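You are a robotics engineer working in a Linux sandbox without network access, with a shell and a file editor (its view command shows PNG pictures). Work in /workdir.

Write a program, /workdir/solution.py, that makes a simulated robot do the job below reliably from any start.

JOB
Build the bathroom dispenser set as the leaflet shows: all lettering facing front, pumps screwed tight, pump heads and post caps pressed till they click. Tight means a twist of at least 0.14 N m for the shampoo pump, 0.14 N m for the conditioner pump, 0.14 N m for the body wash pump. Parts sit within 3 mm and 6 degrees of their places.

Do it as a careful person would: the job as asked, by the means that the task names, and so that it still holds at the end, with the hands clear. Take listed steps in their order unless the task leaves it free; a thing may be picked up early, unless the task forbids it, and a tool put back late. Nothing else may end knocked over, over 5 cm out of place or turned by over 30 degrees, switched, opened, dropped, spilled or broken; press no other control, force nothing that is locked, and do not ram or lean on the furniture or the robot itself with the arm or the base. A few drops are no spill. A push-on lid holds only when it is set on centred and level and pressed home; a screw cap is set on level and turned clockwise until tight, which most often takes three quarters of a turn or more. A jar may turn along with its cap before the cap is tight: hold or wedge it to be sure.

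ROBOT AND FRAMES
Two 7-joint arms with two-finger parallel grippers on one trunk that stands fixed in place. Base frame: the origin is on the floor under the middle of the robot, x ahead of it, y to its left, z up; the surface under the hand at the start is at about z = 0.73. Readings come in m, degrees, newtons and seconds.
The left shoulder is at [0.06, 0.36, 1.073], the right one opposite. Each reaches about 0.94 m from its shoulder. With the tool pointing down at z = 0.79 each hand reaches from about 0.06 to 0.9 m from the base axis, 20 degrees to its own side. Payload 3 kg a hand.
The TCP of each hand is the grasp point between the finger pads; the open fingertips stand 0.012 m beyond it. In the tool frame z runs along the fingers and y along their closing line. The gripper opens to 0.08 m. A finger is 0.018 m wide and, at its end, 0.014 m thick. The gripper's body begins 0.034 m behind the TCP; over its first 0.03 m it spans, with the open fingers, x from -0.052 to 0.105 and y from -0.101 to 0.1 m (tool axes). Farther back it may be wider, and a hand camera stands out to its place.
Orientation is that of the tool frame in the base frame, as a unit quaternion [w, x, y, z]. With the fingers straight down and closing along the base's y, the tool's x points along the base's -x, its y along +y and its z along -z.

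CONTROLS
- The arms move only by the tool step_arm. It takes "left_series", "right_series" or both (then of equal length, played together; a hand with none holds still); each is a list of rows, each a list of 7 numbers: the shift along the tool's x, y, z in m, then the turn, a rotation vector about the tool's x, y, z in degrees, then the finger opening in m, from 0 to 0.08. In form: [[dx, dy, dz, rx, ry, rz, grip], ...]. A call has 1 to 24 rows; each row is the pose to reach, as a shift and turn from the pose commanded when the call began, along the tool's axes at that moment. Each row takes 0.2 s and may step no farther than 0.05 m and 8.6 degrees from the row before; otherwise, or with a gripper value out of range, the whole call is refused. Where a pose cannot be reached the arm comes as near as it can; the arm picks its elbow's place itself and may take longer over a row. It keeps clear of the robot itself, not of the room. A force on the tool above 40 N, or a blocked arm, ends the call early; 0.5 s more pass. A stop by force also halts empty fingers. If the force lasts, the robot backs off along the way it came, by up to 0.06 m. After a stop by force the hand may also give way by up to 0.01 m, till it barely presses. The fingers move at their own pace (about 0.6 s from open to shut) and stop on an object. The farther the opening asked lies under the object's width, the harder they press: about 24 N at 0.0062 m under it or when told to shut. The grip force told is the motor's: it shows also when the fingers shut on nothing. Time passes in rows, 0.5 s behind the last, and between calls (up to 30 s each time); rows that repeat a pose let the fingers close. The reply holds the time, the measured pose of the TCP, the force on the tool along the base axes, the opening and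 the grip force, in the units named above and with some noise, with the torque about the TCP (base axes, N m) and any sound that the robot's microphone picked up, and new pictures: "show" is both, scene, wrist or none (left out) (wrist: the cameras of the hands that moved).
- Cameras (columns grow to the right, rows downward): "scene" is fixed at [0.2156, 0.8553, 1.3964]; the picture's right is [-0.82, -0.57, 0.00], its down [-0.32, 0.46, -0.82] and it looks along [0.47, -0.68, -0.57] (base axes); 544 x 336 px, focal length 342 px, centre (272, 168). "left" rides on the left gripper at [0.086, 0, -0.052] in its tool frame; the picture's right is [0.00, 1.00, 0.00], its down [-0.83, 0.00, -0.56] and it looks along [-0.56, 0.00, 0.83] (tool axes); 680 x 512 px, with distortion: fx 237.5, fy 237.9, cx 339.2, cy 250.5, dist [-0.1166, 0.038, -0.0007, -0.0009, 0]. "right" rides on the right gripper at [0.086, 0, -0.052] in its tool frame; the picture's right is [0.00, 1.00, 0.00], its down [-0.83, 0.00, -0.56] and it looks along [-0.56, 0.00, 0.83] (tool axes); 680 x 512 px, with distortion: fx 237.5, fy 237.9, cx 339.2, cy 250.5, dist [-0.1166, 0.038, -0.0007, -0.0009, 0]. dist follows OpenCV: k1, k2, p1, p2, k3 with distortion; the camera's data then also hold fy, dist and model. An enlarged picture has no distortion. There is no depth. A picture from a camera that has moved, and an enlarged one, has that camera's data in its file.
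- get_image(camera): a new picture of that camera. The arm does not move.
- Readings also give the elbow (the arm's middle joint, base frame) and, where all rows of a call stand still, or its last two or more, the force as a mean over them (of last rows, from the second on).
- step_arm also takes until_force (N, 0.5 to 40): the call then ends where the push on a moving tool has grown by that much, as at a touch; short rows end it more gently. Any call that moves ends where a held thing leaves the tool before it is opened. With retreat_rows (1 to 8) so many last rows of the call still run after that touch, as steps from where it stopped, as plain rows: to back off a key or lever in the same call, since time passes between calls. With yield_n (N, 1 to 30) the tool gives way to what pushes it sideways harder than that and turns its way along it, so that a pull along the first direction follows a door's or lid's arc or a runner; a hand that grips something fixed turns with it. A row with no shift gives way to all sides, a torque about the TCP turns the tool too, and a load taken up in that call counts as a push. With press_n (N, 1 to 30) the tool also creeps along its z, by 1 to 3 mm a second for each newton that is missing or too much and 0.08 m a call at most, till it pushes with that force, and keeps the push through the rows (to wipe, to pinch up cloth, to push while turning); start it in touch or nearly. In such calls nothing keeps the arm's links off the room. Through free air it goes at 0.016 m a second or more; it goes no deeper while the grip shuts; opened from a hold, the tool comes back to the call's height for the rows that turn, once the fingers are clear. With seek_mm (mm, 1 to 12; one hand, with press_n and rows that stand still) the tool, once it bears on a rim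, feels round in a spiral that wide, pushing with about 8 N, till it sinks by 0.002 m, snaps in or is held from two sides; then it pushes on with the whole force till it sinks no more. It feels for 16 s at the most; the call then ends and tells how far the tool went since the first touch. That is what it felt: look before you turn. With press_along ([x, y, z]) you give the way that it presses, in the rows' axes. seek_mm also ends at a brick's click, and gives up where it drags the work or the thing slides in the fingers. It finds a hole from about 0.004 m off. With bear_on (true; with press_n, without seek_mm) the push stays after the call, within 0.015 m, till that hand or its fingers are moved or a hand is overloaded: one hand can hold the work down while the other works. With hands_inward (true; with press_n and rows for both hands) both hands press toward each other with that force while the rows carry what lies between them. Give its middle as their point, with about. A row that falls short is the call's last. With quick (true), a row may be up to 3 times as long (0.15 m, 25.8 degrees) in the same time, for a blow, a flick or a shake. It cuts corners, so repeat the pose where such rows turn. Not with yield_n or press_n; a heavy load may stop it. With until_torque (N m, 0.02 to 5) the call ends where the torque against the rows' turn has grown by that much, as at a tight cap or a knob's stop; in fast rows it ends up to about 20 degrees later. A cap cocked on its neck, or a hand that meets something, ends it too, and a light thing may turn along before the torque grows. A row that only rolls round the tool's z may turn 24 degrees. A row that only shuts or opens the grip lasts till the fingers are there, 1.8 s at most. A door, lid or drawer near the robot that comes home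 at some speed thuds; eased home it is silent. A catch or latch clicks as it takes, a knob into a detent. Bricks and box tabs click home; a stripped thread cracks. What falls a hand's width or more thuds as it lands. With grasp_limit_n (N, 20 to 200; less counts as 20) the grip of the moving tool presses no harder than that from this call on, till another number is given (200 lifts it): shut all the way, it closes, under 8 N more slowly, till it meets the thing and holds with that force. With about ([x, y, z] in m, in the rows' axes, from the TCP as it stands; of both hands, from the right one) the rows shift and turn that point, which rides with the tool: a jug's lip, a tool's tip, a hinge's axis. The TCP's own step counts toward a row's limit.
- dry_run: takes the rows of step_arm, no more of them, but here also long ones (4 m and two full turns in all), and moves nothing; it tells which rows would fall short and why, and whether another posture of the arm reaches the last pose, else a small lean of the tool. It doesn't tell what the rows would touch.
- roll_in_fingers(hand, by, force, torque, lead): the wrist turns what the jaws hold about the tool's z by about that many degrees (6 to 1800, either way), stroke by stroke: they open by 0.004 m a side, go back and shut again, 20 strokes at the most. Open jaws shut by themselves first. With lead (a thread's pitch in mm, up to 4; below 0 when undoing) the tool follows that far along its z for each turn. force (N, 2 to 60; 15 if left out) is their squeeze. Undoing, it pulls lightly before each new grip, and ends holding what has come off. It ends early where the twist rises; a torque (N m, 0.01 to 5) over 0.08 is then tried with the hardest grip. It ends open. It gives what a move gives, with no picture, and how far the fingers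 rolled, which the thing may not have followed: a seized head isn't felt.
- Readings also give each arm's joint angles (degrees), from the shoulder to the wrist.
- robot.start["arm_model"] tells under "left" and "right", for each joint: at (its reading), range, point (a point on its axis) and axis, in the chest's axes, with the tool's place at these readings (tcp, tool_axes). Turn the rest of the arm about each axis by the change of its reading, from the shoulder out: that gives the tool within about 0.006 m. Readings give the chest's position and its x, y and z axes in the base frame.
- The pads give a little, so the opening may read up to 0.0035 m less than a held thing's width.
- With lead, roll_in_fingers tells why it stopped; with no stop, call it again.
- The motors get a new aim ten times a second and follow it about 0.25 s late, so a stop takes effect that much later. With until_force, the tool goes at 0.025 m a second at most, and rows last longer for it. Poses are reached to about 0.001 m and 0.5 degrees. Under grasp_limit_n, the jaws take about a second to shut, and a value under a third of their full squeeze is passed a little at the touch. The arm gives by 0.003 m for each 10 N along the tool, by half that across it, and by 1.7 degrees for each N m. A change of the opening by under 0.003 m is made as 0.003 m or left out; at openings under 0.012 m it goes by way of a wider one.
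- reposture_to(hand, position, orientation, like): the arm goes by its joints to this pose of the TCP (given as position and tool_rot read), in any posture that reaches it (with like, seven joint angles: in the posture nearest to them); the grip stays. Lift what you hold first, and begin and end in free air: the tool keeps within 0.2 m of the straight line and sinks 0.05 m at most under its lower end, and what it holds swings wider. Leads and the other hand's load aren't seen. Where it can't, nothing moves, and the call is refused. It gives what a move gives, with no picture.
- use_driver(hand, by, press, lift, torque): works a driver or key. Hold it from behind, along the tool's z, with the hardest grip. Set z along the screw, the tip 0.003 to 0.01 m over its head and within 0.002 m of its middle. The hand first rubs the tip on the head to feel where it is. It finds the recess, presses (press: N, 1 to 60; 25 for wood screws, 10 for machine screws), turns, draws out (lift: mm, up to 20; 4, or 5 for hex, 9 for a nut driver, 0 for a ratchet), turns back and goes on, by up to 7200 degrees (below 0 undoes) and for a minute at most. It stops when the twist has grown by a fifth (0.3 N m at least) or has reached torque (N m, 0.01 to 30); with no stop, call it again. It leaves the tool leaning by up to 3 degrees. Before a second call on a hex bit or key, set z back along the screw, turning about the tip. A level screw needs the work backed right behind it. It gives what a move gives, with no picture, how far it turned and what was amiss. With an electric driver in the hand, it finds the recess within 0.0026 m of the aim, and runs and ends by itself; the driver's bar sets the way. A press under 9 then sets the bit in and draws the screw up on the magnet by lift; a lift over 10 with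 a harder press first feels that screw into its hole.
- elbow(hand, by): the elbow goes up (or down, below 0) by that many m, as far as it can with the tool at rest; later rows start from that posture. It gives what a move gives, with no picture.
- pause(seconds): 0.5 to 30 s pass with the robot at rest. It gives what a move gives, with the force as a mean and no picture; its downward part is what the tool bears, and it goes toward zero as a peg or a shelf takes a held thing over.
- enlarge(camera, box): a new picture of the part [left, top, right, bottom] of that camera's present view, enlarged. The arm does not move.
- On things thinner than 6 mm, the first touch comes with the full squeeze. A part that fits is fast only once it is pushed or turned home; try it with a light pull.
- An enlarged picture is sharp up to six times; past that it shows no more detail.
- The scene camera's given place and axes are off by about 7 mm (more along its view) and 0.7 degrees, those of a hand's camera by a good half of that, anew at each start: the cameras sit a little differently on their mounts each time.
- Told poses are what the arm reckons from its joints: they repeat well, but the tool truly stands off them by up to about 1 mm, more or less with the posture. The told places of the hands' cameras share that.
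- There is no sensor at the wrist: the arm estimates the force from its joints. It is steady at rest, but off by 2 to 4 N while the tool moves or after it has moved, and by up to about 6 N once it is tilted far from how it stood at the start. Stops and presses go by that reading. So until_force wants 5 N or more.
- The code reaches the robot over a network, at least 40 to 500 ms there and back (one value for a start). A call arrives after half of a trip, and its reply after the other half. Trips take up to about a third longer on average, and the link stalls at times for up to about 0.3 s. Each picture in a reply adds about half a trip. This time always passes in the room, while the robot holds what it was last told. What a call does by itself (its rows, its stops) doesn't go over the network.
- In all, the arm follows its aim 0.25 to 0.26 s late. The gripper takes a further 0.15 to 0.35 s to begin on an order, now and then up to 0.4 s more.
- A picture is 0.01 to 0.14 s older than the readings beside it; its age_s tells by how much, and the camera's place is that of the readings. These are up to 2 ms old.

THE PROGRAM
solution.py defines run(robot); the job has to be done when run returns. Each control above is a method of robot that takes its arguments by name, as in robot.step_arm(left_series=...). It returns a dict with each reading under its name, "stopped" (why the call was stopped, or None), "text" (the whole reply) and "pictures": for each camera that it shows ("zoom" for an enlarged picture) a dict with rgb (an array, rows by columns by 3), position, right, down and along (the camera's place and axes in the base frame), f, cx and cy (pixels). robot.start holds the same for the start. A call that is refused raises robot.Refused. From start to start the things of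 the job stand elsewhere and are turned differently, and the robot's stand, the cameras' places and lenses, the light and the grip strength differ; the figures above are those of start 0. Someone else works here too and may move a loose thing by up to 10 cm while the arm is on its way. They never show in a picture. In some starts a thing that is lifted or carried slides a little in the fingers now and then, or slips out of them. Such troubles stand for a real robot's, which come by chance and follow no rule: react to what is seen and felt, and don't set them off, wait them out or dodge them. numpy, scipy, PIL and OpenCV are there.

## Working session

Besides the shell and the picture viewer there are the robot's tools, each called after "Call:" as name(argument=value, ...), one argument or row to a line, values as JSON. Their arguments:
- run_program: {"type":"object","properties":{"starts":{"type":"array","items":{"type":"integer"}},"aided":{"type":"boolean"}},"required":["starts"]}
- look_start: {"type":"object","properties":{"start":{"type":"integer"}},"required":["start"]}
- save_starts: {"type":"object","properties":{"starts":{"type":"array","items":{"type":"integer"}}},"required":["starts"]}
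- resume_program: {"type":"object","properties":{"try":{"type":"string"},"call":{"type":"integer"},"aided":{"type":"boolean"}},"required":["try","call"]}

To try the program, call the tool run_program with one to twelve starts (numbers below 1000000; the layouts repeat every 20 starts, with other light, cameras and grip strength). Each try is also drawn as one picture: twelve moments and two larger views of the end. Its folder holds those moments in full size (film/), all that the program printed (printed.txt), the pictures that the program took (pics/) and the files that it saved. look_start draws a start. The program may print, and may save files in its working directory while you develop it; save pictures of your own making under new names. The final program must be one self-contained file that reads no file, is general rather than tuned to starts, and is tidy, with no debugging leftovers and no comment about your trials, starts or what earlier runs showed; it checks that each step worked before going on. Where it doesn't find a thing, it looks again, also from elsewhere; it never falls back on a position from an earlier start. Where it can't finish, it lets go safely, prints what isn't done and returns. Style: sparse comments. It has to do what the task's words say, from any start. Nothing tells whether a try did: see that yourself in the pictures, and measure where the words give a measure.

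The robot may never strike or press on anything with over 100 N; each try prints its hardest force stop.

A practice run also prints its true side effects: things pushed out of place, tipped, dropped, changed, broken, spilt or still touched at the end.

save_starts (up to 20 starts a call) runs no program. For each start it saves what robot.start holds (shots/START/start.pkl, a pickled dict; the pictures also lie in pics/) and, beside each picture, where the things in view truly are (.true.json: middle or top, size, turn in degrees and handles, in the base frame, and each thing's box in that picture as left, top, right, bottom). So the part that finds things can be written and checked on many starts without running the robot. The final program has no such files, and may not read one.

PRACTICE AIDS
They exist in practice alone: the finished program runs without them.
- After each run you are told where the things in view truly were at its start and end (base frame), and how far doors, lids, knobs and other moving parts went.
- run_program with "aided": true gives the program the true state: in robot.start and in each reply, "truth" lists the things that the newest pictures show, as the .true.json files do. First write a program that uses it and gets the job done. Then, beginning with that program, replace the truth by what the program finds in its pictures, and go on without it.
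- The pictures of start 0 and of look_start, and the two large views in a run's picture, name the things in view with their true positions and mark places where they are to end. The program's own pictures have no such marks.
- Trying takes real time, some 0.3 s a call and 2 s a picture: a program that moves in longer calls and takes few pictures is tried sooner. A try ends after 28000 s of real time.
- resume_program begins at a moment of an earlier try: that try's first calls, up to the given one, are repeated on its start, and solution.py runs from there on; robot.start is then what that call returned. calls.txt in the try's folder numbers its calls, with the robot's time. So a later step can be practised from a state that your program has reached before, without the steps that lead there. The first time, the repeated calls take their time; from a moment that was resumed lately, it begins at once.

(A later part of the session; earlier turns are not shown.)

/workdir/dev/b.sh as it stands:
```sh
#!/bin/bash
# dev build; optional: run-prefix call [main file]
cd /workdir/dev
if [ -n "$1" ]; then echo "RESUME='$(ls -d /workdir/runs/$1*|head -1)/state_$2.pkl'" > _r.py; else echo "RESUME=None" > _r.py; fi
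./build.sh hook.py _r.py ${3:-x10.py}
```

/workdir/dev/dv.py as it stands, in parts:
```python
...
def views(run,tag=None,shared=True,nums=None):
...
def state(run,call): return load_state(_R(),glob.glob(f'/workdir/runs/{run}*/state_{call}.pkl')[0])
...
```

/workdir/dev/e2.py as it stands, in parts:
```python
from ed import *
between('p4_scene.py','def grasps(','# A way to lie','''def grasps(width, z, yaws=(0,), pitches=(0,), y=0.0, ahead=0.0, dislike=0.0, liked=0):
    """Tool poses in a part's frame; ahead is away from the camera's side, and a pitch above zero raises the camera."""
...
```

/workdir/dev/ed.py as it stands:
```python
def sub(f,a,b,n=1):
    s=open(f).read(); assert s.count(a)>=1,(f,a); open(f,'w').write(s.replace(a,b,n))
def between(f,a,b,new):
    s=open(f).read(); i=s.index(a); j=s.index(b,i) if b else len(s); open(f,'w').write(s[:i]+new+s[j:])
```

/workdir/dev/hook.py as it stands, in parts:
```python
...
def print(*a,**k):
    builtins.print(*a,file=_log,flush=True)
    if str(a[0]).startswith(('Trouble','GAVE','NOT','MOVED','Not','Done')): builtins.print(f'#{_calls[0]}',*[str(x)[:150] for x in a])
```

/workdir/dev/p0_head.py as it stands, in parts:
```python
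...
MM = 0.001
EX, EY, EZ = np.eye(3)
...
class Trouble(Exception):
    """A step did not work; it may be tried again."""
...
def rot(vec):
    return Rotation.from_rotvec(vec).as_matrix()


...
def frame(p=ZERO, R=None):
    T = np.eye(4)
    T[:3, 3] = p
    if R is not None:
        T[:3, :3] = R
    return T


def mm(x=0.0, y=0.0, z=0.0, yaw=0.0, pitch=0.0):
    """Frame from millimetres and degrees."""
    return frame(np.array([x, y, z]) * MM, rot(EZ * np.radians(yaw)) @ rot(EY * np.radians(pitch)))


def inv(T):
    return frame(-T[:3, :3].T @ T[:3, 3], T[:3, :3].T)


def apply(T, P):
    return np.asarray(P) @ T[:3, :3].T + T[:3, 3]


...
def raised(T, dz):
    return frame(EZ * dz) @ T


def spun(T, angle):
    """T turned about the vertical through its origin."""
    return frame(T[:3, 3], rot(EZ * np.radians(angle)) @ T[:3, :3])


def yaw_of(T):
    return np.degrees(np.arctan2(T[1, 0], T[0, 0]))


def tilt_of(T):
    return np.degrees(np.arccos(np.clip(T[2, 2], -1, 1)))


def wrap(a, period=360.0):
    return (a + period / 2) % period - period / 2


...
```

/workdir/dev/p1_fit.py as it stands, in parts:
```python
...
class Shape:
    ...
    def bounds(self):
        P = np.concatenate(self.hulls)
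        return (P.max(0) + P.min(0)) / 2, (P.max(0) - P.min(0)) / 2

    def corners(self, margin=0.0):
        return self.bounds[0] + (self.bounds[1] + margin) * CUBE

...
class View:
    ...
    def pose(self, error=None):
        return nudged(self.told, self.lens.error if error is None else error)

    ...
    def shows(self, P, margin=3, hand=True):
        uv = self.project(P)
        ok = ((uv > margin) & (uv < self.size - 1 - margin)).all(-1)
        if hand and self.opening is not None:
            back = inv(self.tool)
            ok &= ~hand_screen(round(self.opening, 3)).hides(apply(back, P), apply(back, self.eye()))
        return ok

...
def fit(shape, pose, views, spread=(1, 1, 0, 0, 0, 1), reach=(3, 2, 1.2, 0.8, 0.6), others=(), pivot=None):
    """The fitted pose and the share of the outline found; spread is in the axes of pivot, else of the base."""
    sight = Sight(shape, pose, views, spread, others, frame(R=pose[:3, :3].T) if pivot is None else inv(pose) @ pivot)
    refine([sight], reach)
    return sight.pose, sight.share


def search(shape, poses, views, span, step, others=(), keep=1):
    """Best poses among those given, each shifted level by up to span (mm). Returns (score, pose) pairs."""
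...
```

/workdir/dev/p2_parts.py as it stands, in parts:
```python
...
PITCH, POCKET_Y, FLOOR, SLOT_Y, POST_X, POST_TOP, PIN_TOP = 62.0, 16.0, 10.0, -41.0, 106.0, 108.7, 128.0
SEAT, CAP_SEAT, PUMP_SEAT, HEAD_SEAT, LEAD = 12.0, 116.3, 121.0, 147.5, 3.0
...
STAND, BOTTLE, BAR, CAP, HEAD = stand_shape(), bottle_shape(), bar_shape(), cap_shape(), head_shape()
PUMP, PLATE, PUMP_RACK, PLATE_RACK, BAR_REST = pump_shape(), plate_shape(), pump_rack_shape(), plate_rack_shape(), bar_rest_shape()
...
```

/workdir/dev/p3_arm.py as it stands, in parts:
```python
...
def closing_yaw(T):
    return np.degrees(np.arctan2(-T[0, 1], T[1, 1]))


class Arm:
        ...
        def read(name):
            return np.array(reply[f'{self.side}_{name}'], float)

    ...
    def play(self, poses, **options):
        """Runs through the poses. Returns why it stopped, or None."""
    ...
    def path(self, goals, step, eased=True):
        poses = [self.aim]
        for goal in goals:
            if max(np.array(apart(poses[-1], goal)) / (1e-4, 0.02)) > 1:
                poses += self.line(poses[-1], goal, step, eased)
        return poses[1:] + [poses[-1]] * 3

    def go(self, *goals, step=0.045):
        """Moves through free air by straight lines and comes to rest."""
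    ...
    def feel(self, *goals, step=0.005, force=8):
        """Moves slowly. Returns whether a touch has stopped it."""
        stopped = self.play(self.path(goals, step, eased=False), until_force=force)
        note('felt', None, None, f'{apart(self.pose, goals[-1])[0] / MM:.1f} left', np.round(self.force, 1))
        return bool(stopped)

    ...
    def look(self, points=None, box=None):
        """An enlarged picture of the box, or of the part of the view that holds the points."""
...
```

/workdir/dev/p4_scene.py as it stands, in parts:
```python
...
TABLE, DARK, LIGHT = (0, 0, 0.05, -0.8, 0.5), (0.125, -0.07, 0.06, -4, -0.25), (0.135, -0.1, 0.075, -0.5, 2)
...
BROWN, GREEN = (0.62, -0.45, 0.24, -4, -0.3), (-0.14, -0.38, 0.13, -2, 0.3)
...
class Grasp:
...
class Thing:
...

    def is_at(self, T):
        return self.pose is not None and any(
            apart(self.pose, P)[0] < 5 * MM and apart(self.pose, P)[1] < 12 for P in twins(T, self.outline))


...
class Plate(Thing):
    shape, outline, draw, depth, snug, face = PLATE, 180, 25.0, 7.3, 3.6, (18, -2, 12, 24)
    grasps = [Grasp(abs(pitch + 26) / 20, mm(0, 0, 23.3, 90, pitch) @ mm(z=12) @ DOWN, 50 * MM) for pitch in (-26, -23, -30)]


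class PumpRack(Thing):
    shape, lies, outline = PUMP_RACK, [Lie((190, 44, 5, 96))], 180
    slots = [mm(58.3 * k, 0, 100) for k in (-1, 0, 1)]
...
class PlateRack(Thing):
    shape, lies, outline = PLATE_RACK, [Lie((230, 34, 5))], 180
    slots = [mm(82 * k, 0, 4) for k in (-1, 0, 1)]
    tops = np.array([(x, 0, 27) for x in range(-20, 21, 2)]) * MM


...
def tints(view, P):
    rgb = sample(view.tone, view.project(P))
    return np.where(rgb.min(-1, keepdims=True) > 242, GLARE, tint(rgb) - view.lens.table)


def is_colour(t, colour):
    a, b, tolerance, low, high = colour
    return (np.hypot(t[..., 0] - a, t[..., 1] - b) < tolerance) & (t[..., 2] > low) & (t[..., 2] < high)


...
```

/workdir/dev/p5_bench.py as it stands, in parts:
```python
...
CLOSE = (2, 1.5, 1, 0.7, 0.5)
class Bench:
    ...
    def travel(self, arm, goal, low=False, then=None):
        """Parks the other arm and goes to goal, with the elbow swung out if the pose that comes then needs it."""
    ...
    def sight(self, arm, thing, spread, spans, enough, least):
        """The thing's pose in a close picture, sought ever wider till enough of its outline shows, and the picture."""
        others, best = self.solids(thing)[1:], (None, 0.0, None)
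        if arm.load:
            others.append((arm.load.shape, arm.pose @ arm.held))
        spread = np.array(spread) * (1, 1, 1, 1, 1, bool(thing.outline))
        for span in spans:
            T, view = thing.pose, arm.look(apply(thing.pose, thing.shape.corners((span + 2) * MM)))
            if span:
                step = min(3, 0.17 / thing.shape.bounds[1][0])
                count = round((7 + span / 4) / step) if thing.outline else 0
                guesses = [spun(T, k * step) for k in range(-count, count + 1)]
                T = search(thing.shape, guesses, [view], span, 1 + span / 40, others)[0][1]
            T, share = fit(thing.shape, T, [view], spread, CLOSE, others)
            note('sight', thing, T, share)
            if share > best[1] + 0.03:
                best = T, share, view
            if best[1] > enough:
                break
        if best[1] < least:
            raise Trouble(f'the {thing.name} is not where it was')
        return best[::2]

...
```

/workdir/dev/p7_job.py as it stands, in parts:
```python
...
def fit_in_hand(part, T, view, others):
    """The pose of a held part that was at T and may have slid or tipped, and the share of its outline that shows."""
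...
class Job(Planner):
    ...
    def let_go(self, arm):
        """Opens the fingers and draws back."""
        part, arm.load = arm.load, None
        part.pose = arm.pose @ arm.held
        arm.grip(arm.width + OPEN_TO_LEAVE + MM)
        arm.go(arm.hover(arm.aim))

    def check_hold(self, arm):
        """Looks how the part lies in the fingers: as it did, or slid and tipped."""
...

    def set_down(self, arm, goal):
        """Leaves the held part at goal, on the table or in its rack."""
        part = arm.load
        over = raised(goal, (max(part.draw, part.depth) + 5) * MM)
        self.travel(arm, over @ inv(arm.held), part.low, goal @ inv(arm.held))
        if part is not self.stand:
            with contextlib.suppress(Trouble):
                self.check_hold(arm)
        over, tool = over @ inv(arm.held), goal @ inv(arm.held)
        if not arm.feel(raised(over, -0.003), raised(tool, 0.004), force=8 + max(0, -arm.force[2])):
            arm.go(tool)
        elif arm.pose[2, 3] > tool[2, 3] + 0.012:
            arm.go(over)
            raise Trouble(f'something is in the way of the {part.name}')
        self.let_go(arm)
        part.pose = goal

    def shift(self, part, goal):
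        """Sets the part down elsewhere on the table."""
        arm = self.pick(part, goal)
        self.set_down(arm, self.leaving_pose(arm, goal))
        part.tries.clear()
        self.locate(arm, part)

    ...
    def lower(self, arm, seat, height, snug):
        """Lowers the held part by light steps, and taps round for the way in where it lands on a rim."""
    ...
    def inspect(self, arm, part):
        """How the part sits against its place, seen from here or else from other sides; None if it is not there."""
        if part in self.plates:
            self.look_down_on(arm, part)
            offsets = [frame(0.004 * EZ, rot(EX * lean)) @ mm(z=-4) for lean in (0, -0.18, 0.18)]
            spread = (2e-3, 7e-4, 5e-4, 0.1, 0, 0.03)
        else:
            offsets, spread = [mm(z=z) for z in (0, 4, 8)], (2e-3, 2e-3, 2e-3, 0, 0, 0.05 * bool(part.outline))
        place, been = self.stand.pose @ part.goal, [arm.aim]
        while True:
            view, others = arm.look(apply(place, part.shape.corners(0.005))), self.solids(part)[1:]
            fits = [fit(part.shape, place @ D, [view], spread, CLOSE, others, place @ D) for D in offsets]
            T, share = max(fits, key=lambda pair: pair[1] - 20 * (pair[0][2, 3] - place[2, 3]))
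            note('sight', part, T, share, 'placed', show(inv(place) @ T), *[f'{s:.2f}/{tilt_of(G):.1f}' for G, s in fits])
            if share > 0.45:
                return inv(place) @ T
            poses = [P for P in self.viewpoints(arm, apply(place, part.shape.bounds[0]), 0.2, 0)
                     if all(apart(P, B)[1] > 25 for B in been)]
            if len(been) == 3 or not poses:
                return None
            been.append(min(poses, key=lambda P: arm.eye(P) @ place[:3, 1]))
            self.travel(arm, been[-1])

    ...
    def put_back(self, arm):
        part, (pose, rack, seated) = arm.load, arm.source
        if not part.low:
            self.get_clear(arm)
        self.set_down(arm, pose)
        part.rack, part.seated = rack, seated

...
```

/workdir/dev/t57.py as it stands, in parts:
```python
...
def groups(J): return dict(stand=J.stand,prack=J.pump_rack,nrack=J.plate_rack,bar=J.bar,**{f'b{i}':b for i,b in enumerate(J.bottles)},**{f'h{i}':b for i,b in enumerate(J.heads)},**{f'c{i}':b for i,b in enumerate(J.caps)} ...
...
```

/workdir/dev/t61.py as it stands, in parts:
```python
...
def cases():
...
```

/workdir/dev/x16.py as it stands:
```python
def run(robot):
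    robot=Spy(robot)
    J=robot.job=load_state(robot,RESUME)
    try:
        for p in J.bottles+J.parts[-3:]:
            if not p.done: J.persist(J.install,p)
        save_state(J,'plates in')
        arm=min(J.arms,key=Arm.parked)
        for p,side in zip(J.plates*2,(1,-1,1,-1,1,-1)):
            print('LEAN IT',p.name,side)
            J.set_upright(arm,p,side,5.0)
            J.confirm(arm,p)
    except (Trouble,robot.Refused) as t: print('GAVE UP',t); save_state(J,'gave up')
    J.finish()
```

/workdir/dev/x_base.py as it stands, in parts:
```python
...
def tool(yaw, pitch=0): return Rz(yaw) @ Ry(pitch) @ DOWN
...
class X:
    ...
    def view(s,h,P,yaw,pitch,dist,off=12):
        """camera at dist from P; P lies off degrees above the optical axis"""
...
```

```bash
cd /workdir/dev; cut -c1-220 ../runs/037_start16/log.txt | grep -v -E "cand|reposture" | awk '/before shampoo name/{p=1} p' | head -90
```

```text
== state 265 before shampoo name plate
  #267 v9 t631 c10 felt   0.4 left [-0.2 -0.4  1.6] 
  #268 v10 t631 c10 sight shampoo name plate (403.4 213.6 734.4 y-73.3 t0.0) 0.609  | err 2.4 -1.4 0.4 y-0.3 truetilt 0
  #269 v11 t631 c10 sight shampoo name plate (400.0 215.0 734.4 y-73.3 t0.0) 0.584  | err -1.0 -0.0 0.4 y-0.3 truetilt 0
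  #269 v11 t631 c10 face shampoo name plate (403.4 213.6 734.4 y-73.3 t0.0) 0.141 2238.337 
  #269 v11 t631 c10 pick shampoo name plate (403.4 213.6 734.4 y-73.3 t0.0) left 0.000 (-0.0 -5.3 34.1 y-90.0 t154.0) 96 
  #271 v11 t641 c10 felt   0.6 left [-1.  -1.3  1.6] 
  #272 v12 t641 c11 sight shampoo name plate (400.2 215.2 734.3 y-73.3 t0.0) 0.827  | err -0.8 0.2 0.3 y-0.3 truetilt 0
  #273 v12 t645 c11 felt   0.5 left [-0.8 -1.6  0.9] 
  #274 v12 t647 c11 gripped   49.000 26.700 
  #279 v12 t664 c11 felt   0.4 left [-1.2 -1.5  0. ] 
  #280 v13 t664 c13 holdfits   0.81/0.2 0.81/0.2 0.81/0.2 0.91/2.9 0.82/0.4 0.61/8.7 
  #280 v13 t664 c13 sight shampoo name plate (398.2 -57.5 761.1 y-69.7 t0.2) 0.814 hold (-0.1 0.0 0.1 y-0.2 t0.0)  | err -0.8 -0.5 0.1 y-0.7 truetilt 0
  #281 v14 t664 c14 sight stand (458.3 -101.0 730.3 y-69.7 t0.0) 0.655  | err -0.7 0.0 -0.2 y0.3 truetilt 0
  #282 v15 t664 c14 sight stand (458.4 -100.8 730.2 y-69.8 t0.0) 0.688  | err -0.6 0.2 -0.3 y0.2 truetilt 0
  #283 v15 t669 c14 felt   0.4 left [-1.9 -0.8 -0.3] 
  #284 v15 t670 c14 bears   [0.1 0.7 0.1] [-1.2 -1.6 -0.1] 0 
  #285 v15 t672 c14 bears   [-0.3  0.3  0.4] [-2.5 -2.3  0. ] 0 
  #286 v15 t673 c14 bears   [-0.3  0.4  0.2] [-2.2 -2.6  0.6] 0 
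  #287 v15 t674 c14 bears   [-0.4  0.5 -0. ] [-1.6 -2.   0.9] 0 
  #291 v16 t681 c15 sight stand (458.5 -100.5 730.1 y-69.9 t0.0) 0.701  | err -0.5 0.5 -0.4 y0.1 truetilt 0
  #292 v17 t681 c15 sight stand (458.5 -100.5 729.9 y-69.9 t0.0) 0.677  | err -0.5 0.5 -0.6 y0.1 truetilt 0
  #293 v18 t681 c15 sight shampoo name plate (398.8 -56.0 742.1 y-69.5 t0.0) 0.642 placed (-0.2 0.1 0.0 y0.4 t0.0) 0.64/0.0 0.45/9.9 0.57/10.0  | err -1.2 -0.0 0.1 y-0.5 truetilt 0
== state 293 before body wash name plate
  #295 v19 t687 c17 sight body wash name plate (372.2 292.0 734.4 y-73.2 t0.0) 0.744  | err -3.8 -1.0 0.4 y-0.2 truetilt 12
  #295 v19 t687 c17 face body wash name plate (372.2 292.0 734.4 y-73.2 t0.0) 0.098 2253.492 
  #295 v19 t687 c17 pick body wash name plate (372.2 292.0 734.4 y-73.2 t0.0) left 2.642 (-0.0 -4.7 34.3 y-90.0 t157.0) 83 
  #299 v19 t704 c17 felt   0.3 left [-0.6 -0.5  0.7] 
  #300 v20 t704 c17 sight body wash name plate (372.1 290.4 734.3 y-73.2 t0.0) 0.618  | err -3.9 -2.6 0.3 y-0.2 truetilt 12
  #301 v21 t704 c18 sight body wash name plate (372.0 290.3 734.3 y-73.2 t0.0) 0.616  | err -4.0 -2.7 0.3 y-0.2 truetilt 12
  #303 v21 t712 c18 felt   0.9 left [-1.4 -0.9 -0.1] 
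  #304 v21 t714 c18 gripped   49.000 26.600 
  #309 v21 t733 c18 felt   0.5 left [-2.2 -1.   0.5] 
  #310 v22 t733 c20 holdfits   0.56/0.1 0.63/0.2 0.56/0.1 0.90/11.8 0.67/3.4 0.70/6.3 
  #310 v22 t733 c20 sight body wash name plate (441.8 -173.0 757.3 y-70.4 t0.2) 0.625 hold (0.0 -0.0 -3.9 y-0.2 t0.0)  | err -4.3 -2.0 -3.7 y-0.4 truetilt 12
  #311 v23 t733 c20 sight stand (458.1 -100.7 730.3 y-69.9 t0.0) 0.618  | err -0.9 0.3 -0.2 y0.1 truetilt 0
  #312 v24 t733 c21 sight stand (458.1 -100.7 730.3 y-69.9 t0.0) 0.613  | err -0.9 0.3 -0.2 y0.1 truetilt 0
  #313 v24 t737 c21 felt   0.5 left [-1.6 -1.3  0.7] 
  #314 v24 t738 c21 bears   [ 0.2 -0.1  0. ] [-0.8 -2.1  1.1] 0 
  #315 v24 t740 c21 bears   [ 0.2  0.  -0.7] [ 0.7 -1.5  0.9] 0 
  #316 v24 t741 c21 bears   [ 0.2 -0.3  0.9] [ 0.6 -1.6  4.2] 0 
  #317 v24 t742 c21 bears   [ 0.2 -0.7  3.2] [-0.3  0.2  9.9] 0 
  #324 v25 t755 c21 sight stand (458.3 -100.4 730.4 y-70.0 t0.0) 0.678  | err -0.7 0.6 -0.1 y-0.0 truetilt 0
  #325 v26 t755 c22 sight stand (458.3 -100.4 730.3 y-70.1 t0.0) 0.694  | err -0.7 0.6 -0.2 y-0.1 truetilt 0
  #326 v27 t755 c22 sight body wash name plate (441.5 -172.6 742.4 y-69.9 t9.6) 0.694 placed (0.1 0.6 0.0 y0.2 t9.6) 0.39/0.1 0.16/10.7 0.69/9.6  | err 53.3 17.6 24.2 y30.1 truetilt 90
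  #329 v27 t768 c22 felt   0.5 left [-2. -1.  2.] 
  #330 v27 t771 c22 felt   0.4 left [-0.6 -1.6  1. ] 
  #336 v28 t782 c23 sight stand (458.3 -100.5 730.4 y-70.1 t0.0) 0.686  | err -0.7 0.5 -0.1 y-0.1 truetilt 0
  #337 v29 t782 c23 sight stand (458.3 -100.5 730.4 y-70.1 t0.0) 0.696  | err -0.7 0.5 -0.1 y-0.1 truetilt 0
  #338 v30 t782 c23 sight body wash name plate (441.4 -172.6 742.5 y-69.9 t9.4) 0.697 placed (0.1 0.6 0.0 y0.2 t9.4) 0.39/0.1 0.16/10.8 0.70/9.4  | err 53.3 17.6 24.3 y30.1 truetilt 90
  #341 v30 t795 c24 felt   0.2 left [-2.  -0.8  0.7] 
  #342 v30 t799 c24 felt   0.6 left [-2.1 -0.1 -0.6] 
  #348 v31 t810 c24 sight stand (458.1 -100.5 730.4 y-70.1 t0.0) 0.691  | err -0.9 0.5 -0.1 y-0.1 truetilt 0
  #349 v32 t810 c25 sight stand (458.2 -100.6 730.2 y-70.1 t0.0) 0.687  | err -0.8 0.4 -0.3 y-0.1 truetilt 0
  #350 v33 t810 c25 sight body wash name plate (441.3 -172.7 742.5 y-69.9 t9.3) 0.687 placed (0.1 0.6 0.0 y0.2 t9.3) 0.44/0.2 0.18/9.7 0.69/9.3  | err 53.2 17.6 24.3 y30.1 truetilt 90
  #353 v33 t822 c25 felt   0.5 left [-0.3 -1.3 -0.3] 
  #354 v33 t826 c25 felt   0.3 left [-2.2 -0.1 -1. ] 
  #360 v34 t837 c25 sight stand (458.3 -100.4 730.5 y-70.1 t0.0) 0.680  | err -0.7 0.6 0.0 y-0.1 truetilt 0
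  #361 v35 t837 c26 sight stand (458.3 -100.4 730.5 y-70.1 t0.0) 0.695  | err -0.7 0.6 -0.0 y-0.1 truetilt 0
  #362 v36 t837 c26 sight body wash name plate (441.4 -172.5 742.6 y-69.9 t9.3) 0.699 placed (0.0 0.6 0.0 y0.2 t9.3) 0.40/0.2 0.16/9.8 0.70/9.3  | err 53.3 17.7 24.4 y30.1 truetilt 90
  #365 v36 t849 c26 felt   0.2 left [-1.4  0.4  0.1] 
  #366 v36 t853 c26 felt   0.5 left [-2.2 -1.5  1.1] 
  #372 v37 t864 c27 sight stand (458.2 -100.5 730.6 y-70.1 t0.0) 0.701  | err -0.8 0.5 0.1 y-0.1 truetilt 0
  #373 v38 t864 c27 sight stand (458.1 -100.5 730.4 y-70.1 t0.0) 0.684  | err -0.9 0.5 -0.1 y-0.1 truetilt 0
  #374 v39 t864 c27 sight body wash name plate (441.4 -172.6 742.6 y-69.9 t9.5) 0.712 placed (-0.0 0.6 0.1 y0.1 t9.5) 0.39/0.0 0.16/10.4 0.71/9.5  | err 53.2 17.6 24.4 y30.1 truetilt 90
Trouble: the body wash name plate does not sit in its place.
  #375 v39 t869 c27 felt   0.6 left [-0.2 -1.4  0.4] 
  #402 v49 t918 c30 found stand (460.2 -101.0 730.6 y-69.9 t0.0) 0.711  | err 1.2 0.0 0.1 y0.1 truetilt 0
  #402 v49 t918 c37 found stand (460.2 -101.0 730.6 y-69.9 t0.0) 0.711  | err 1.2 0.0 0.1 y0.1 truetilt 0
== state 402 before body wash name plate
  #402 v49 t918 c49 pick body wash name plate (443.5 -173.1 742.6 y-69.7 t9.5) left 0.011 (-0.0 -5.3 34.1 y-90.0 t154.0) 131 
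  #405 v49 t949 c49 felt   0.9 left [-1.1 -1.7  0.6] 
  #406 v50 t949 c49 sight body wash name plate (453.1 -168.7 742.6 y-70.5 t9.5) 0.505  | err 64.9 21.5 24.4 y29.5 truetilt 90
  #407 v51 t949 c49 sight body wash name plate (465.6 -166.4 742.6 y-65.2 t9.5) 0.352  | err 77.4 23.6 24.4 y34.8 truetilt 90
  #408 v51 t954 c49 felt   0.6 left [-1.  -1.7  0.4] 
  #409 v51 t956 c49 gripped   0.000 20.700 
Trouble: the body wash name plate was not gripped.
  #411 v51 t961 c49 felt   0.3 left [-0.1 -2.4  0.6] 
  #436 v61 t1011 c52 found stand (460.2 -101.0 730.6 y-69.8 t0.0) 0.646  | err 1.2 0.0 0.1 y0.2 truetilt 0
  #436 v61 t1011 c62 found stand (460.2 -101.0 730.6 y-69.8 t0.0) 0.646  | err 1.2 0.0 0.1 y0.2 truetilt 0
== state 436 before body wash name plate
  #436 v61 t1011 c70 pick body wash name plate (453.3 -168.7 742.6 y-70.4 t9.5) left 0.401 (-0.0 -5.3 34.1 y-90.0 t154.0) 129 
  #439 v61 t1040 c70 felt   0.3 left [-0.8 -2.8  0.7] 
  #440 v62 t1040 c71 sight body wash name plate (456.5 -168.1 742.6 y-79.6 t9.5) 0.462  | err 68.2 22.5 24.4 y20.4 truetilt 90
  #441 v63 t1040 c71 sight body wash name plate (466.1 -166.2 742.7 y-70.7 t9.5) 0.345  | err 77.9 24.1 24.5 y29.3 truetilt 90
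  #442 v63 t1045 c71 felt   0.4 left [-1.7 -1.7  1.2] 
  #443 v63 t1047 c71 gripped   0.000 19.700 
Trouble: the body wash name plate was not gripped.
  #445 v63 t1052 c71 felt   0.7 left [-1.1 -0.9 -0.3] 
  #469 v73 t1097 c73 found stand (460.0 -101.3 730.6 y-70.0 t0.0) 0.647  | err 1.0 -0.3 0.1 y-0.0 truetilt 0
```

```bash
cd /workdir/dev; cat t61.py; cat t46.py; cat sh.py; python3 sh.py 037_start16 12 18 20 22 27 50
```

```text
from dv import *
import re
def cases():
    out=[]
    for f in sorted(glob.glob('/workdir/runs/0[23][0-9]*/log.txt')):
        run=os.path.dirname(f); stand=None; want=[]
        if int(os.path.basename(run)[:3])<26 or not os.path.exists(run+'/v001.pkl'): continue
        for l in open(f):
            m=re.search(r'v(\d+) .*(?:sight|found) stand \(([-\d.]+) ([-\d.]+) ([-\d.]+) y([-\d.]+) t[\d.]+\) ([\d.]+)',l)
            if m: stand=mm(*map(float,m.groups()[1:5]))
            m=re.search(r'v(\d+) .*sight (\w+)[ \w]* name plate .* placed \([^)]*t([\d.]+)\).*truetilt (\d+)',l)
            if m and stand is not None: want.append((int(m[1]),'scb'.index(m[2][0]),stand,float(m[3]),int(m[4])))
        if want:
            V={v.num:v for v in views(run,nums=[w[0] for w in want],shared=False)}
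            out+=[(os.path.basename(run),V[w[0]],*w) for w in want if w[0] in V]
    return out
if __name__=='__main__':
    C=cases(); pickle.dump([(r,v.d,v.rgb,*w) for r,v,*w in C],open('/tmp/plates.pkl','wb')); print(len(C))
    sel=[c for c in C if c[5]>4 or c[6]>2]
    ims=[]
    for r,v,n,k,S,t,T in sel[:16]:
        P=S@mm((k-1)*PITCH,SLOT_Y,SEAT); ims.append(draw(v,[(PLATE,P)],.55))
    sheet('a',ims,4,labels=[f'{c[0]} {c[2]} fit{c[5]} true{c[6]}' for c in sel])
from dv import *
import dv,re
def note(w,th,T,*a): print('      ',*[round(float(x),2) if not isinstance(x,str) else x for x in a],end=' ')
dv.note=note
pat=r'\(([-\d.]+) ([-\d.]+) ([-\d.]+) y([-\d.]+) t([-\d.]+)\)'
J=state('026',200)
for d in sys.argv[1:]:
    d=glob.glob(f'/workdir/runs/{d}*')[0]
    for l in open(d+'/log.txt'):
        if ' hold ' in l:
            num=int(re.search(r' v(\d+) ',l).group(1)); name=l.split('sight ')[1].split(' (')[0]; part=[t for t in J.things if t.name==name][0]
            F,D=[list(map(float,g)) for g in re.findall(pat,l)]
            v=views(d,nums=[num])[0]
            Fm=mm(*F[:4]); T=Fm@inv(mm(*D[:4]))
            t0=time.time(); G,s=fit_in_hand(part,T,v,[]); e=np.array(list(map(float,l.split('err')[1].split()[:3])))
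            print(name,'old',D,e,'new',round(s,2),np.round(e+(apply(G,part.shape.bounds[0])-apply(Fm,part.shape.bounds[0]))*1000,1),round(tilt_of(G),1),round(time.time()-t0,1))
from dv import *
run=sys.argv[1]; run=glob.glob(f'/workdir/runs/{run}*')[0]; nums=[int(a) for a in sys.argv[2:]]
V=views(run,nums=nums,shared=False); k=1 if len(V)<=4 else .7 if len(V)<=9 else .55
sheet('a',[draw(v,scale=k) for v in V],2 if len(V)<=4 else 3 if len(V)<=9 else 4,labels=[v.num for v in V])
```

View /workdir/pics/a.png

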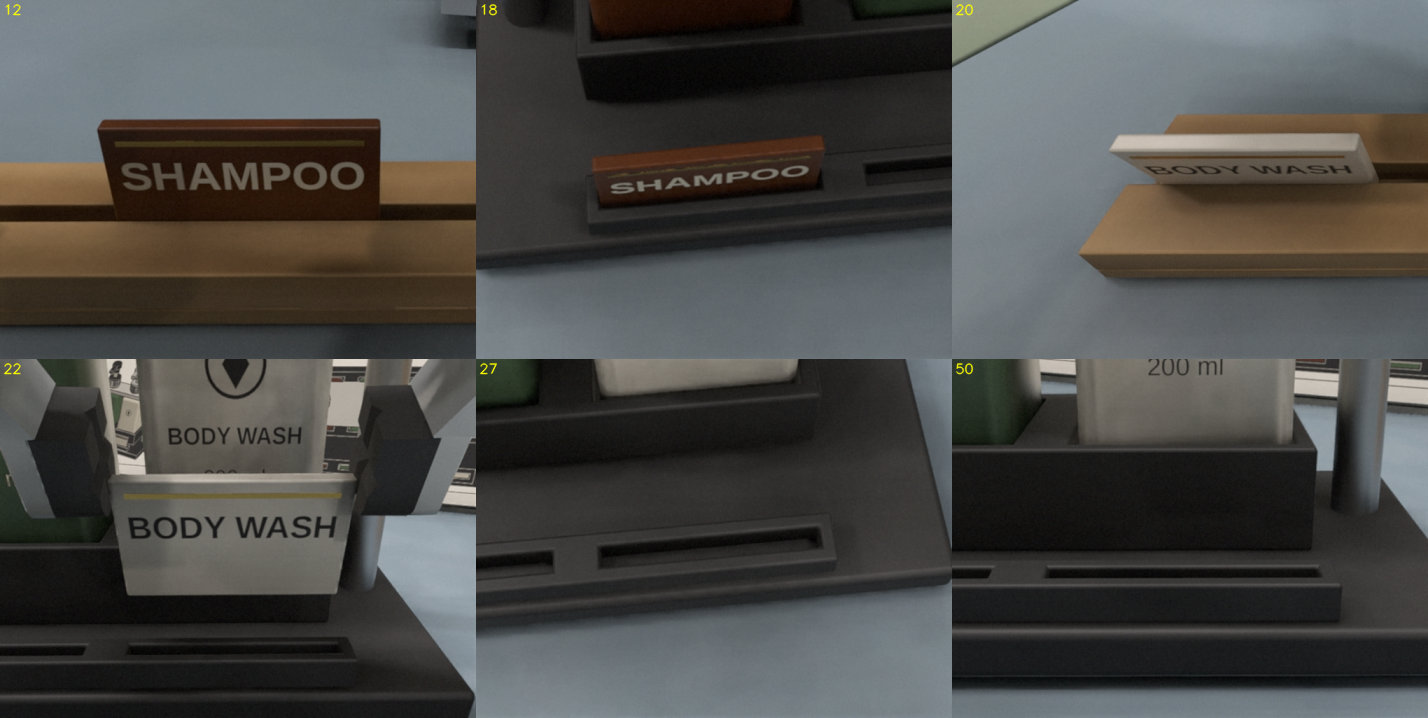

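```bash
cd /workdir/dev; cat > t67.py <<'EOF'
from t61 import *
C=cases(); print(len(C))
tops=np.array([(x,0,28) for x in range(-20,21,2)])*MM
R=collections.defaultdict(list)
for r,v,n,k,S,t,tt in C:
    v.lens.table=v.d['table']; P=S@mm((k-1)*PITCH,SLOT_Y,SEAT)
    offs=[frame(0.004 * EZ, rot(EX * lean)) @ mm(z=-4) for lean in (0, -0.18, 0.18)]
    T,sh=max((fit(PLATE,P@D,[v],(2e-3, 7e-4, 5e-4, 0.1, 0, 0.03),CLOSE,[(STAND,S)],P@D) for D in offs),key=lambda p:p[1])
    tn=tints(v,apply(T,tops)); m=np.median(tn,0); fr=is_colour(tn,(BROWN,GREEN,LIGHT)[k]).mean()
    R[k,tt>45].append((*m,fr,sh))
for key,L in sorted(R.items()):
    L=np.array(L); print(key,len(L),'min',L.min(0).round(2),'med',np.median(L,0).round(2),'max',L.max(0).round(2))
EOF
python3 t67.py
```

```text
92
(0, False) 38 min [ 0.57 -0.96 -1.28  0.    0.57] med [ 0.78 -0.88 -0.54  0.05  0.92] max [ 0.85 -0.41 -0.19  1.    0.93]
(1, False) 16 min [-0.17 -0.41 -1.71  0.    0.48] med [-0.12 -0.37  0.1   0.95  0.83] max [ 0.11 -0.1   0.37  1.    0.92]
(2, False) 33 min [ 0.12 -0.14  0.27  1.    0.79] med [ 0.15 -0.13  0.54  1.    0.91] max [ 0.17 -0.07  0.79  1.    0.93]
(2, True) 5 min [ 0.13 -0.07 -0.89  0.    0.69] med [ 0.13 -0.07 -0.78  0.    0.7 ] max [ 0.14 -0.07 -0.68  0.    0.71]
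```

```bash
cd /workdir/dev; ls /workdir/runs/*/hold_*.pkl | wc -l; grep -h "holdfits" -A1 /workdir/runs/03*/log.txt | grep -v '^--' | paste - - | python3 -c "
import sys,re
for l in sys.stdin:
    c=[tuple(map(float,x)) for x in re.findall(r'(\d\.\d\d)/([\d.]+)',l)]
    name=re.search(r'sight (.*?) \(',l)[1]; base=max(s for s,a in c if a<1.5) if any(a<1.5 for s,a in c) else 0
    big=max([(s,a) for s,a in c if a>=1.5] or [(0,0)])
    if big[0]>base+0.03 or base<0.6: print(name,base,big,l.split('hold ')[-1].strip())
"
```

```text
274
shampoo pump head 0.59 (0.63, 3.0) (0.0 0.3 -0.3 y-0.1 t0.0)  | err -0.0 0.2 0.2 y2.0 truetilt 0
conditioner pump head 0.69 (0.75, 5.8) (0.1 0.0 -0.2 y-0.1 t0.0)  | err -0.1 1.1 0.6 y0.4 truetilt 0
shampoo name plate 0.77 (0.92, 2.9) (-0.3 1.8 -0.1 y0.0 t2.9)  | err -0.3 0.0 -0.1 y-0.0 truetilt 0
body wash name plate 0.83 (0.88, 2.7) (0.2 0.2 -2.4 y-0.0 t0.3)  | err -0.8 -0.3 0.4 y0.1 truetilt 0
shampoo pump head 0.53 (0.62, 9.1) (-0.1 0.0 0.6 y0.3 t0.0)  | err -0.4 0.9 0.4 y-4.6 truetilt 0
body wash pump head 0.74 (0.78, 3.0) (0.2 0.0 0.3 y0.1 t0.0)  | err -0.7 0.3 0.7 y0.4 truetilt 0
shampoo name plate 0.74 (0.9, 1.9) (0.1 1.0 -2.4 y-0.1 t1.8)  | err 0.4 -1.1 -0.3 y-0.2 truetilt 0
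body wash name plate 0.74 (0.82, 4.9) (0.1 0.1 -0.1 y-0.1 t0.2)  | err -1.1 -0.5 0.6 y0.3 truetilt 0
shampoo pump head 0.66 (0.71, 3.0) (-0.7 -0.4 0.0 y-0.6 t0.0)  | err -0.0 0.6 0.5 y-0.7 truetilt 0
shampoo pump head 0.71 (0.84, 6.0) (0.3 -0.0 0.1 y0.1 t0.0)  | err 1.6 -0.5 0.9 y-0.5 truetilt 0
conditioner pump head 0.67 (0.71, 2.9) (0.3 0.0 -0.0 y0.1 t0.0)  | err 1.3 -0.3 1.1 y0.8 truetilt 0
shampoo pump head 0.75 (0.81, 8.8) (-0.1 0.0 -0.1 y-0.2 t0.0)  | err -0.4 0.2 0.5 y0.6 truetilt 0
conditioner pump head 0.69 (0.79, 5.9) (-0.5 0.0 -0.0 y0.0 t0.0)  | err 0.6 -0.2 0.6 y0.8 truetilt 0
shampoo name plate 0.82 (0.91, 2.9) (-0.1 0.0 0.1 y-0.2 t0.0)  | err -0.8 -0.5 0.1 y-0.7 truetilt 0
body wash name plate 0.63 (0.9, 11.8) (0.0 -0.0 -3.9 y-0.2 t0.0)  | err -4.3 -2.0 -3.7 y-0.4 truetilt 12
```

```bash
cd /workdir/dev; cat > e5.py <<'EOF'
from ed import *
between('p7_job.py','def fit_in_hand(','class Job(','''def fit_in_hand(part, T, view, others):
    """The pose of a held part that was at T and may have slid, tipped or rolled, and the share of its outline that shows."""
    def merit(pair):
        D = inv(T) @ pair[0]
        return pair[1] - min(0.16, 0.06 * tilt_of(D)) - 0.008 * abs(yaw_of(D))

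    jaws, turn = mm(*view.tool[:3, 3] / MM, closing_yaw(view.tool)), 0.02 * bool(part.outline)
    angles, guesses = range(-12, 13, 3), [(T, 2e-3)]
    rolls = angles if part.outline and view.opening < 0.03 else [0]
    for pitches, yaws, tip, keep in (([0], rolls, 2e-3, 2), (angles, [0], 0.02, 3)):
        slid = [jaws @ mm(z=z, pitch=pitch) @ inv(jaws) @ T @ mm(yaw=yaw)
                for z in np.arange(-22, 6) for pitch in pitches for yaw in yaws]
        guesses += [(G, tip) for _, G in search(part.shape, slid, [view], 0, 1.5, others, keep)]
    fits = [fit(part.shape, G, [view], (1e-4, 7e-4, 2e-3, tip / 3, tip, turn), CLOSE, others, jaws) for G, tip in guesses]
    note('holdfits', None, None, *[f'{s:.2f}/{tilt_of(inv(T) @ G):.1f}/{yaw_of(inv(T) @ G):.1f}' for G, s in fits])
    return max(fits, key=merit)


''')
EOF
python3 e5.py; cat > t68.py <<'EOF'
from dv import *
import dv
last=[]
def note(w,th,T,*a): last[:]=a
dv.note=note
J=state('026',200); part_k=int(sys.argv[1])
for i,f in enumerate(sorted(glob.glob('/workdir/runs/*/hold_*.pkl'))):
    if i%2!=part_k: continue
    h=pickle.load(open(f,'rb')); run=os.path.dirname(f); num=int(f.split('hold_')[1][:-4]); part=next(t for t in J.things if t.name==h['name'])
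    if len(sys.argv)>2 and sys.argv[2] not in part.name: continue
    try: v=views(run,nums=[num])[0]
    except Exception as e: continue
    G,s=fit_in_hand(part,h['T'],v,[(getattr(dv,n),O) for n,O in h['others']])
    name='post cap' if 'cap' in part.name else part.name
    c=[t for t in h['truth'] or [] if t['name']==name]
    if not c: continue
    m=apply(G,np.array([0,-.0119,.0102]) if name.endswith('head') else part.shape.bounds[0]); t=min(c,key=lambda t:np.linalg.norm(np.array(t['centre'])-m))
    d=(m-t['centre'])*1000; y=wrap(yaw_of(G)-t['yaw'],part.outline or 1e-6); D=inv(h['T'])@G
    bad=abs(y)>1.6 or abs(tilt_of(G)-t['tilt'])>1.5 or np.hypot(*d[:2])>1.9
    print('BAD' if bad else 'ok ',os.path.basename(run),num,part.name,f'{s:.2f}',d.round(1),f'y{y:.1f} tilt {tilt_of(G):.1f}/{t["tilt"]} roll {yaw_of(D):.1f}',*(last if bad or abs(yaw_of(D))>1.5 else ()),flush=True)
EOF
(timeout 570 python3 t68.py 0 > /tmp/h0.txt 2>&1 & timeout 570 python3 t68.py 1 > /tmp/h1.txt 2>&1; wait); cat /tmp/h0.txt /tmp/h1.txt | wc -l; cat /tmp/h0.txt /tmp/h1.txt | grep -E "BAD|/.*/.*/|Error"
```

```text
266
BAD 027_start11 88 conditioner name plate 0.77 [-1.9 -0.2  0.7] y0.8 tilt 0.1/0 roll 0.0 0.77/0.0/0.1 0.77/0.0/0.0 0.60/0.0/-0.0 0.88/3.1/-0.2 0.78/5.7/-0.2 0.51/8.7/-0.1
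BAD 027_start12 60 shampoo pump 0.82 [-1.6 -1.1 -0.8] y-0.0 tilt 0.3/0 roll -0.0 0.80/0.0/-0.0 0.80/0.0/-0.0 0.80/0.0/-0.0 0.57/2.6/-0.0 0.81/0.2/-0.0 0.82/0.2/-0.0
BAD 027_start12 72 shampoo pump 0.74 [ 0.7  0.2 -0.4] y0.0 tilt 0.3/2 roll 0.0 0.73/0.0/0.0 0.73/0.0/0.0 0.73/0.0/0.0 0.62/2.7/0.0 0.51/6.0/-0.0 0.74/0.1/0.0
BAD 027_start4 65 shampoo pump head 0.60 [-0.4  1.   0.3] y-2.0 tilt 0.2/0 roll -0.1 0.60/0.0/-0.1 0.60/0.0/-0.1 0.60/0.0/-0.1 0.63/5.7/0.3 0.66/2.8/0.7 0.51/9.0/-0.0
BAD 027_start8 81 shampoo name plate 0.80 [ 2.8 -2.5 -0.2] y0.5 tilt 0.1/0 roll 0.2 0.80/0.0/0.2 0.80/0.0/0.2 0.80/0.0/0.2 0.83/3.1/-0.0 0.83/6.1/-0.2 0.80/8.8/-0.1
BAD 032_start2 125 shampoo name plate 0.93 [1.3 0.3 0.8] y-0.2 tilt 0.3/3 roll -0.0 0.93/0.0/-0.0 0.93/0.0/-0.0 0.93/0.0/-0.0 0.87/2.3/0.2 0.91/2.2/-0.1 0.90/2.1/-0.0
BAD 032_start2 84 body wash pump 0.76 [ 1.8 -0.9 -0.4] y0.0 tilt 0.1/0 roll 0.0 0.76/0.0/0.0 0.76/0.0/0.0 0.76/0.0/0.0 0.74/0.3/0.0 0.54/2.9/0.0 0.60/2.7/-0.0
BAD 027_start11 62 shampoo pump head 0.71 [-0.7  0.2  0.7] y-2.3 tilt 0.1/0 roll -2.9 0.68/0.0/-0.7 0.71/0.0/-2.9 0.68/0.0/-0.7 0.69/3.0/-0.1 0.68/0.1/-0.6 0.64/5.9/0.1
BAD 027_start11 83 body wash name plate 0.78 [-1.6 -1.3  0.4] y-0.4 tilt 0.3/0 roll -0.3 0.78/0.0/-0.2 0.78/0.0/-0.2 0.78/0.0/-0.3 0.70/5.8/-0.1 0.83/3.4/0.0 0.60/8.8/-0.2
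ok  027_start7 62 shampoo pump head 0.74 [-0.3  0.5  0.6] y1.4 tilt 0.3/0 roll 2.4 0.72/0.0/0.1 0.74/0.0/2.4 0.72/0.0/0.1 0.84/6.4/0.4 0.76/3.1/0.2 0.85/6.4/0.4
BAD 027_start7 70 conditioner pump head 0.69 [ 0.6 -0.6  0.5] y-3.0 tilt 0.3/0 roll -2.9 0.58/0.0/-0.1 0.58/0.0/-0.1 0.69/0.0/-2.9 0.62/3.3/-0.1 0.47/0.1/0.0 0.63/3.2/-0.2
BAD 027_start9 63 shampoo pump head 0.60 [-0.3 -0.9  0.7] y1.8 tilt 0.1/0 roll -0.2 0.58/0.0/-0.2 0.58/0.0/-0.2 0.60/0.0/-0.2 0.59/0.1/-0.2 0.67/3.2/0.2 0.60/5.8/0.0
BAD 027_start9 73 body wash pump head 0.61 [-0.  -0.5  0.3] y2.5 tilt 0.2/1 roll 3.2 0.49/0.0/0.2 0.61/0.0/3.2 0.53/0.0/5.8 0.60/3.0/0.6 0.53/6.0/0.3 0.38/8.9/0.2
BAD 032_start1 67 shampoo pump head 0.59 [-0.   0.2  0.2] y2.0 tilt 0.1/0 roll -0.1 0.59/0.0/-0.1 0.59/0.0/-0.1 0.59/0.0/-0.3 0.58/5.9/0.0 0.63/3.0/0.3 0.54/8.9/-0.2
BAD 032_start12 101 shampoo name plate 0.90 [ 0.4 -1.1 -0.3] y-0.2 tilt 1.8/0 roll -0.1 0.47/0.0/-0.0 0.74/0.0/-0.1 0.74/0.0/-0.0 0.90/1.8/-0.1 0.76/2.9/-0.1 0.80/9.0/-0.0
ok  032_start12 83 shampoo pump head 0.69 [-0.8  0.3  0.5] y-1.1 tilt 0.3/0 roll 3.8 0.51/0.0/0.3 0.69/0.0/3.8 0.68/0.0/3.8 0.62/9.1/0.3 0.58/11.9/0.4 0.61/9.0/0.2
BAD 032_start14 37 lock bar 0.79 [ 0.2 -2.2  0.1] y0.0 tilt 0.2/0 roll -0.1 0.76/0.0/-0.2 0.76/0.0/-0.2 0.76/0.0/-0.2 0.78/0.2/-0.1 0.79/0.2/-0.1 0.78/0.2/-0.1
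BAD 032_start2 63 left post cap 0.76 [ 1.6 -1.2  1.1] y0.0 tilt 0.2/0 roll 0.0 0.76/0.0/0.0 0.76/0.0/0.0 0.76/0.0/0.0 0.76/0.2/0.0 0.71/2.8/0.0 0.69/2.6/-0.0
```

```bash
cd /workdir/dev; cat > e6.py <<'EOF'
from ed import *
sub('p7_job.py','min(0.16, 0.06 * tilt_of(D)) - 0.008 * abs(yaw_of(D))','min(0.19, 0.06 * tilt_of(D)) - min(0.13, 0.05 * abs(yaw_of(D)))')
sub('p7_job.py','''            if share > 0.45:
                return inv(place) @ T
''','''            if share > 0.45 and not (part in self.plates and is_colour(tints(view, apply(T, part.top)), DARK).mean() > 0.5):
                return inv(place) @ T
''')
sub('p4_scene.py','''    grasps = [Grasp(abs(pitch + 26) / 20''','''    top = np.array([(x, 0, 27.5) for x in range(-20, 21, 2)]) * MM
    grasps = [Grasp(abs(pitch + 26) / 20''')
sub('p4_scene.py','''    tops = np.array([(x, 0, 27) for x in range(-20, 21, 2)]) * MM
''','''    tops = Plate.top
''')
EOF
python3 e6.py; cat > t69.py <<'EOF'
# lean hypotheses for plates in the rack, hover views
from dv import *
import re
for f in sorted(glob.glob('/workdir/runs/03[27]*/log.txt')):
    run=os.path.dirname(f); L=open(f).read().split('\n'); want={}; armed=False
    for l in L:
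        if ' pick ' in l: armed='name plate' in l
        m=re.search(r'v(\d+) .*sight (.*) name plate \(([-\d.]+) ([-\d.]+) ([-\d.]+) y([-\d.]+) t[\d.]+\) ([\d.]+)  \| err (\S+) (\S+) (\S+).*truetilt (\d+)',l)
        if m and armed and int(m[11])<45: want[int(m[1])]=m; armed=False
    for v in views(run,nums=list(want),shared=False) if want else ():
        m=want[v.num]; T=mm(*map(float,m.groups()[2:6])); true=apply(T,(0,0,.014))-np.array(list(map(float,m.groups()[7:10])))*MM
        rack=frame(true-(0,0,.018),T[:3,:3]); out=[]
        for lean in (0,-12,12):
            G=T@frame(R=rot(EX*np.radians(lean))); o=[(PLATE_RACK,rack)]
            G=search(PLATE,[G],[v],8,1.2,o)[0][1]; G,s=fit(PLATE,G,[v],(1,1,4e-4,0,0,1),CLOSE,o)
            out.append(f'{s:.2f} {np.linalg.norm((apply(G,(0,0,.014))-true)[:2])*1000:.1f}')
        print(os.path.basename(run),v.num,m[2][:4],m[11],out)
EOF
python3 t69.py
```

```text
032_start1 84 sham 0 ['0.83 1.9', '0.81 4.0', '0.61 2.0']
032_start1 91 body 0 ['0.75 0.7', '0.70 2.5', '0.55 2.9']
032_start1 97 cond 0 ['0.89 1.2', '0.61 1.3', '0.53 5.8']
032_start12 100 sham 0 ['0.93 0.7', '0.87 1.5', '0.42 4.3']
032_start12 106 body 0 ['0.88 0.5', '0.51 0.1', '0.59 3.2']
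032_start12 113 cond 0 ['0.89 0.9', '0.68 1.5', '0.55 4.6']
032_start13 120 sham 0 ['0.91 0.8', '0.80 1.6', '0.49 3.8']
032_start13 126 body 0 ['0.84 0.7', '0.57 2.4', '0.55 3.1']
032_start13 132 cond 0 ['0.87 1.1', '0.80 1.2', '0.51 5.5']
032_start14 79 sham 0 ['0.91 1.2', '0.88 0.9', '0.56 5.7']
032_start14 84 body 0 ['0.87 1.2', '0.49 2.0', '0.53 5.6']
032_start14 90 cond 0 ['0.89 0.9', '0.78 1.2', '0.51 4.2']
032_start2 106 sham 0 ['0.92 1.0', '0.87 1.1', '0.39 4.5']
032_start2 124 sham 10 ['0.64 4.6', '0.50 5.0', '0.49 6.8']
032_start2 130 body 0 ['0.88 0.9', '0.63 1.3', '0.54 4.9']
032_start2 136 cond 0 ['0.78 1.2', '0.77 3.0', '0.65 3.4']
032_start3 95 sham 0 ['0.94 1.0', '0.85 1.3', '0.41 4.2']
032_start3 100 body 0 ['0.85 0.3', '0.58 1.5', '0.59 4.1']
032_start3 106 cond 0 ['0.91 1.0', '0.74 1.5', '0.50 4.8']
032_start6 123 sham 0 ['0.91 0.6', '0.81 2.3', '0.62 3.1']
032_start6 129 body 0 ['0.89 1.0', '0.38 1.7', '0.57 5.2']
032_start6 134 cond 0 ['0.89 0.3', '0.76 1.8', '0.57 2.8']
037_start16 12 sham 0 ['0.92 0.4', '0.82 2.5', '0.57 3.1']
037_start16 20 body 12 ['0.61 4.7', '0.43 7.5', '0.67 1.1']
```

```bash
cd /workdir/dev; cat > e7.py <<'EOF'
from ed import *
between('p7_job.py','    def set_down(','    def shift(','''    def set_down(self, arm, goal, slot=False):
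        """Leaves the held part at goal, on the table or in a slot."""
        part = arm.load
        over = raised(goal, (max(part.draw, part.depth) + 5) * MM)
        self.travel(arm, over @ inv(arm.held), part.low, goal @ inv(arm.held))
        if part is not self.stand:
            with contextlib.suppress(Trouble):
                self.check_hold(arm)
        over, tool = over @ inv(arm.held), goal @ inv(arm.held)
        if arm.feel(raised(over, -0.003), raised(tool, 0.01 if slot else 0.004), force=8 + max(0, -arm.force[2])):
            down = not slot and arm.pose[2, 3] < tool[2, 3] + 0.012
        else:
            down = self.lower(arm, tool, 10, 3) if slot else not arm.play([tool] * 4)
        if not down:
            arm.go(over)
            raise Trouble(f'something is in the way of the {part.name}')
        self.let_go(arm)
        part.pose = goal

''')
sub('p7_job.py','self.set_down(arm, pose)\n','self.set_down(arm, pose, bool(rack or seated))\n')
sub('p4_scene.py','''    def is_at(self, T):''','''    def postures(self):
        """The ways in which it may stand where it is."""
        return [self.pose]

    def is_at(self, T):''')
sub('p4_scene.py','''for pitch in (-26, -23, -30)]
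''','''for pitch in (-26, -23, -30)]

    def postures(self):
        return [mm(*self.pose[:3, 3] / MM, yaw_of(self.pose)) @ frame(R=rot(EX * lean)) for lean in (0, -0.2, 0.2)]
''')
between('p5_bench.py','''            T, view = thing.pose, arm.look(''','''            if best[1] > enough:''','''            view = arm.look(apply(thing.pose, thing.shape.corners((span + 2) * MM)))
            step = min(3, 0.17 / thing.shape.bounds[1][0])
            count = round((7 + span / 4) / step) if thing.outline else 0
            for T in thing.postures():
                if span:
                    guesses = [spun(T, k * step) for k in range(-count, count + 1)]
                    T = search(thing.shape, guesses, [view], span, 1 + span / 40, others)[0][1]
                T, share = fit(thing.shape, T, [view], spread, CLOSE, others)
                note('sight', thing, T, share)
                if share > best[1] + 0.03:
                    best = T, share, view
''')
EOF
python3 e7.py; grep "== state" ../runs/037_start16/log.txt | head -4; ./b.sh 037_start16 293 x16.py
```

```text
== state 222 before body wash bottle
== state 265 before shampoo name plate
== state 293 before body wash name plate
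== state 402 before body wash name plate
2123 ../solution.py
```

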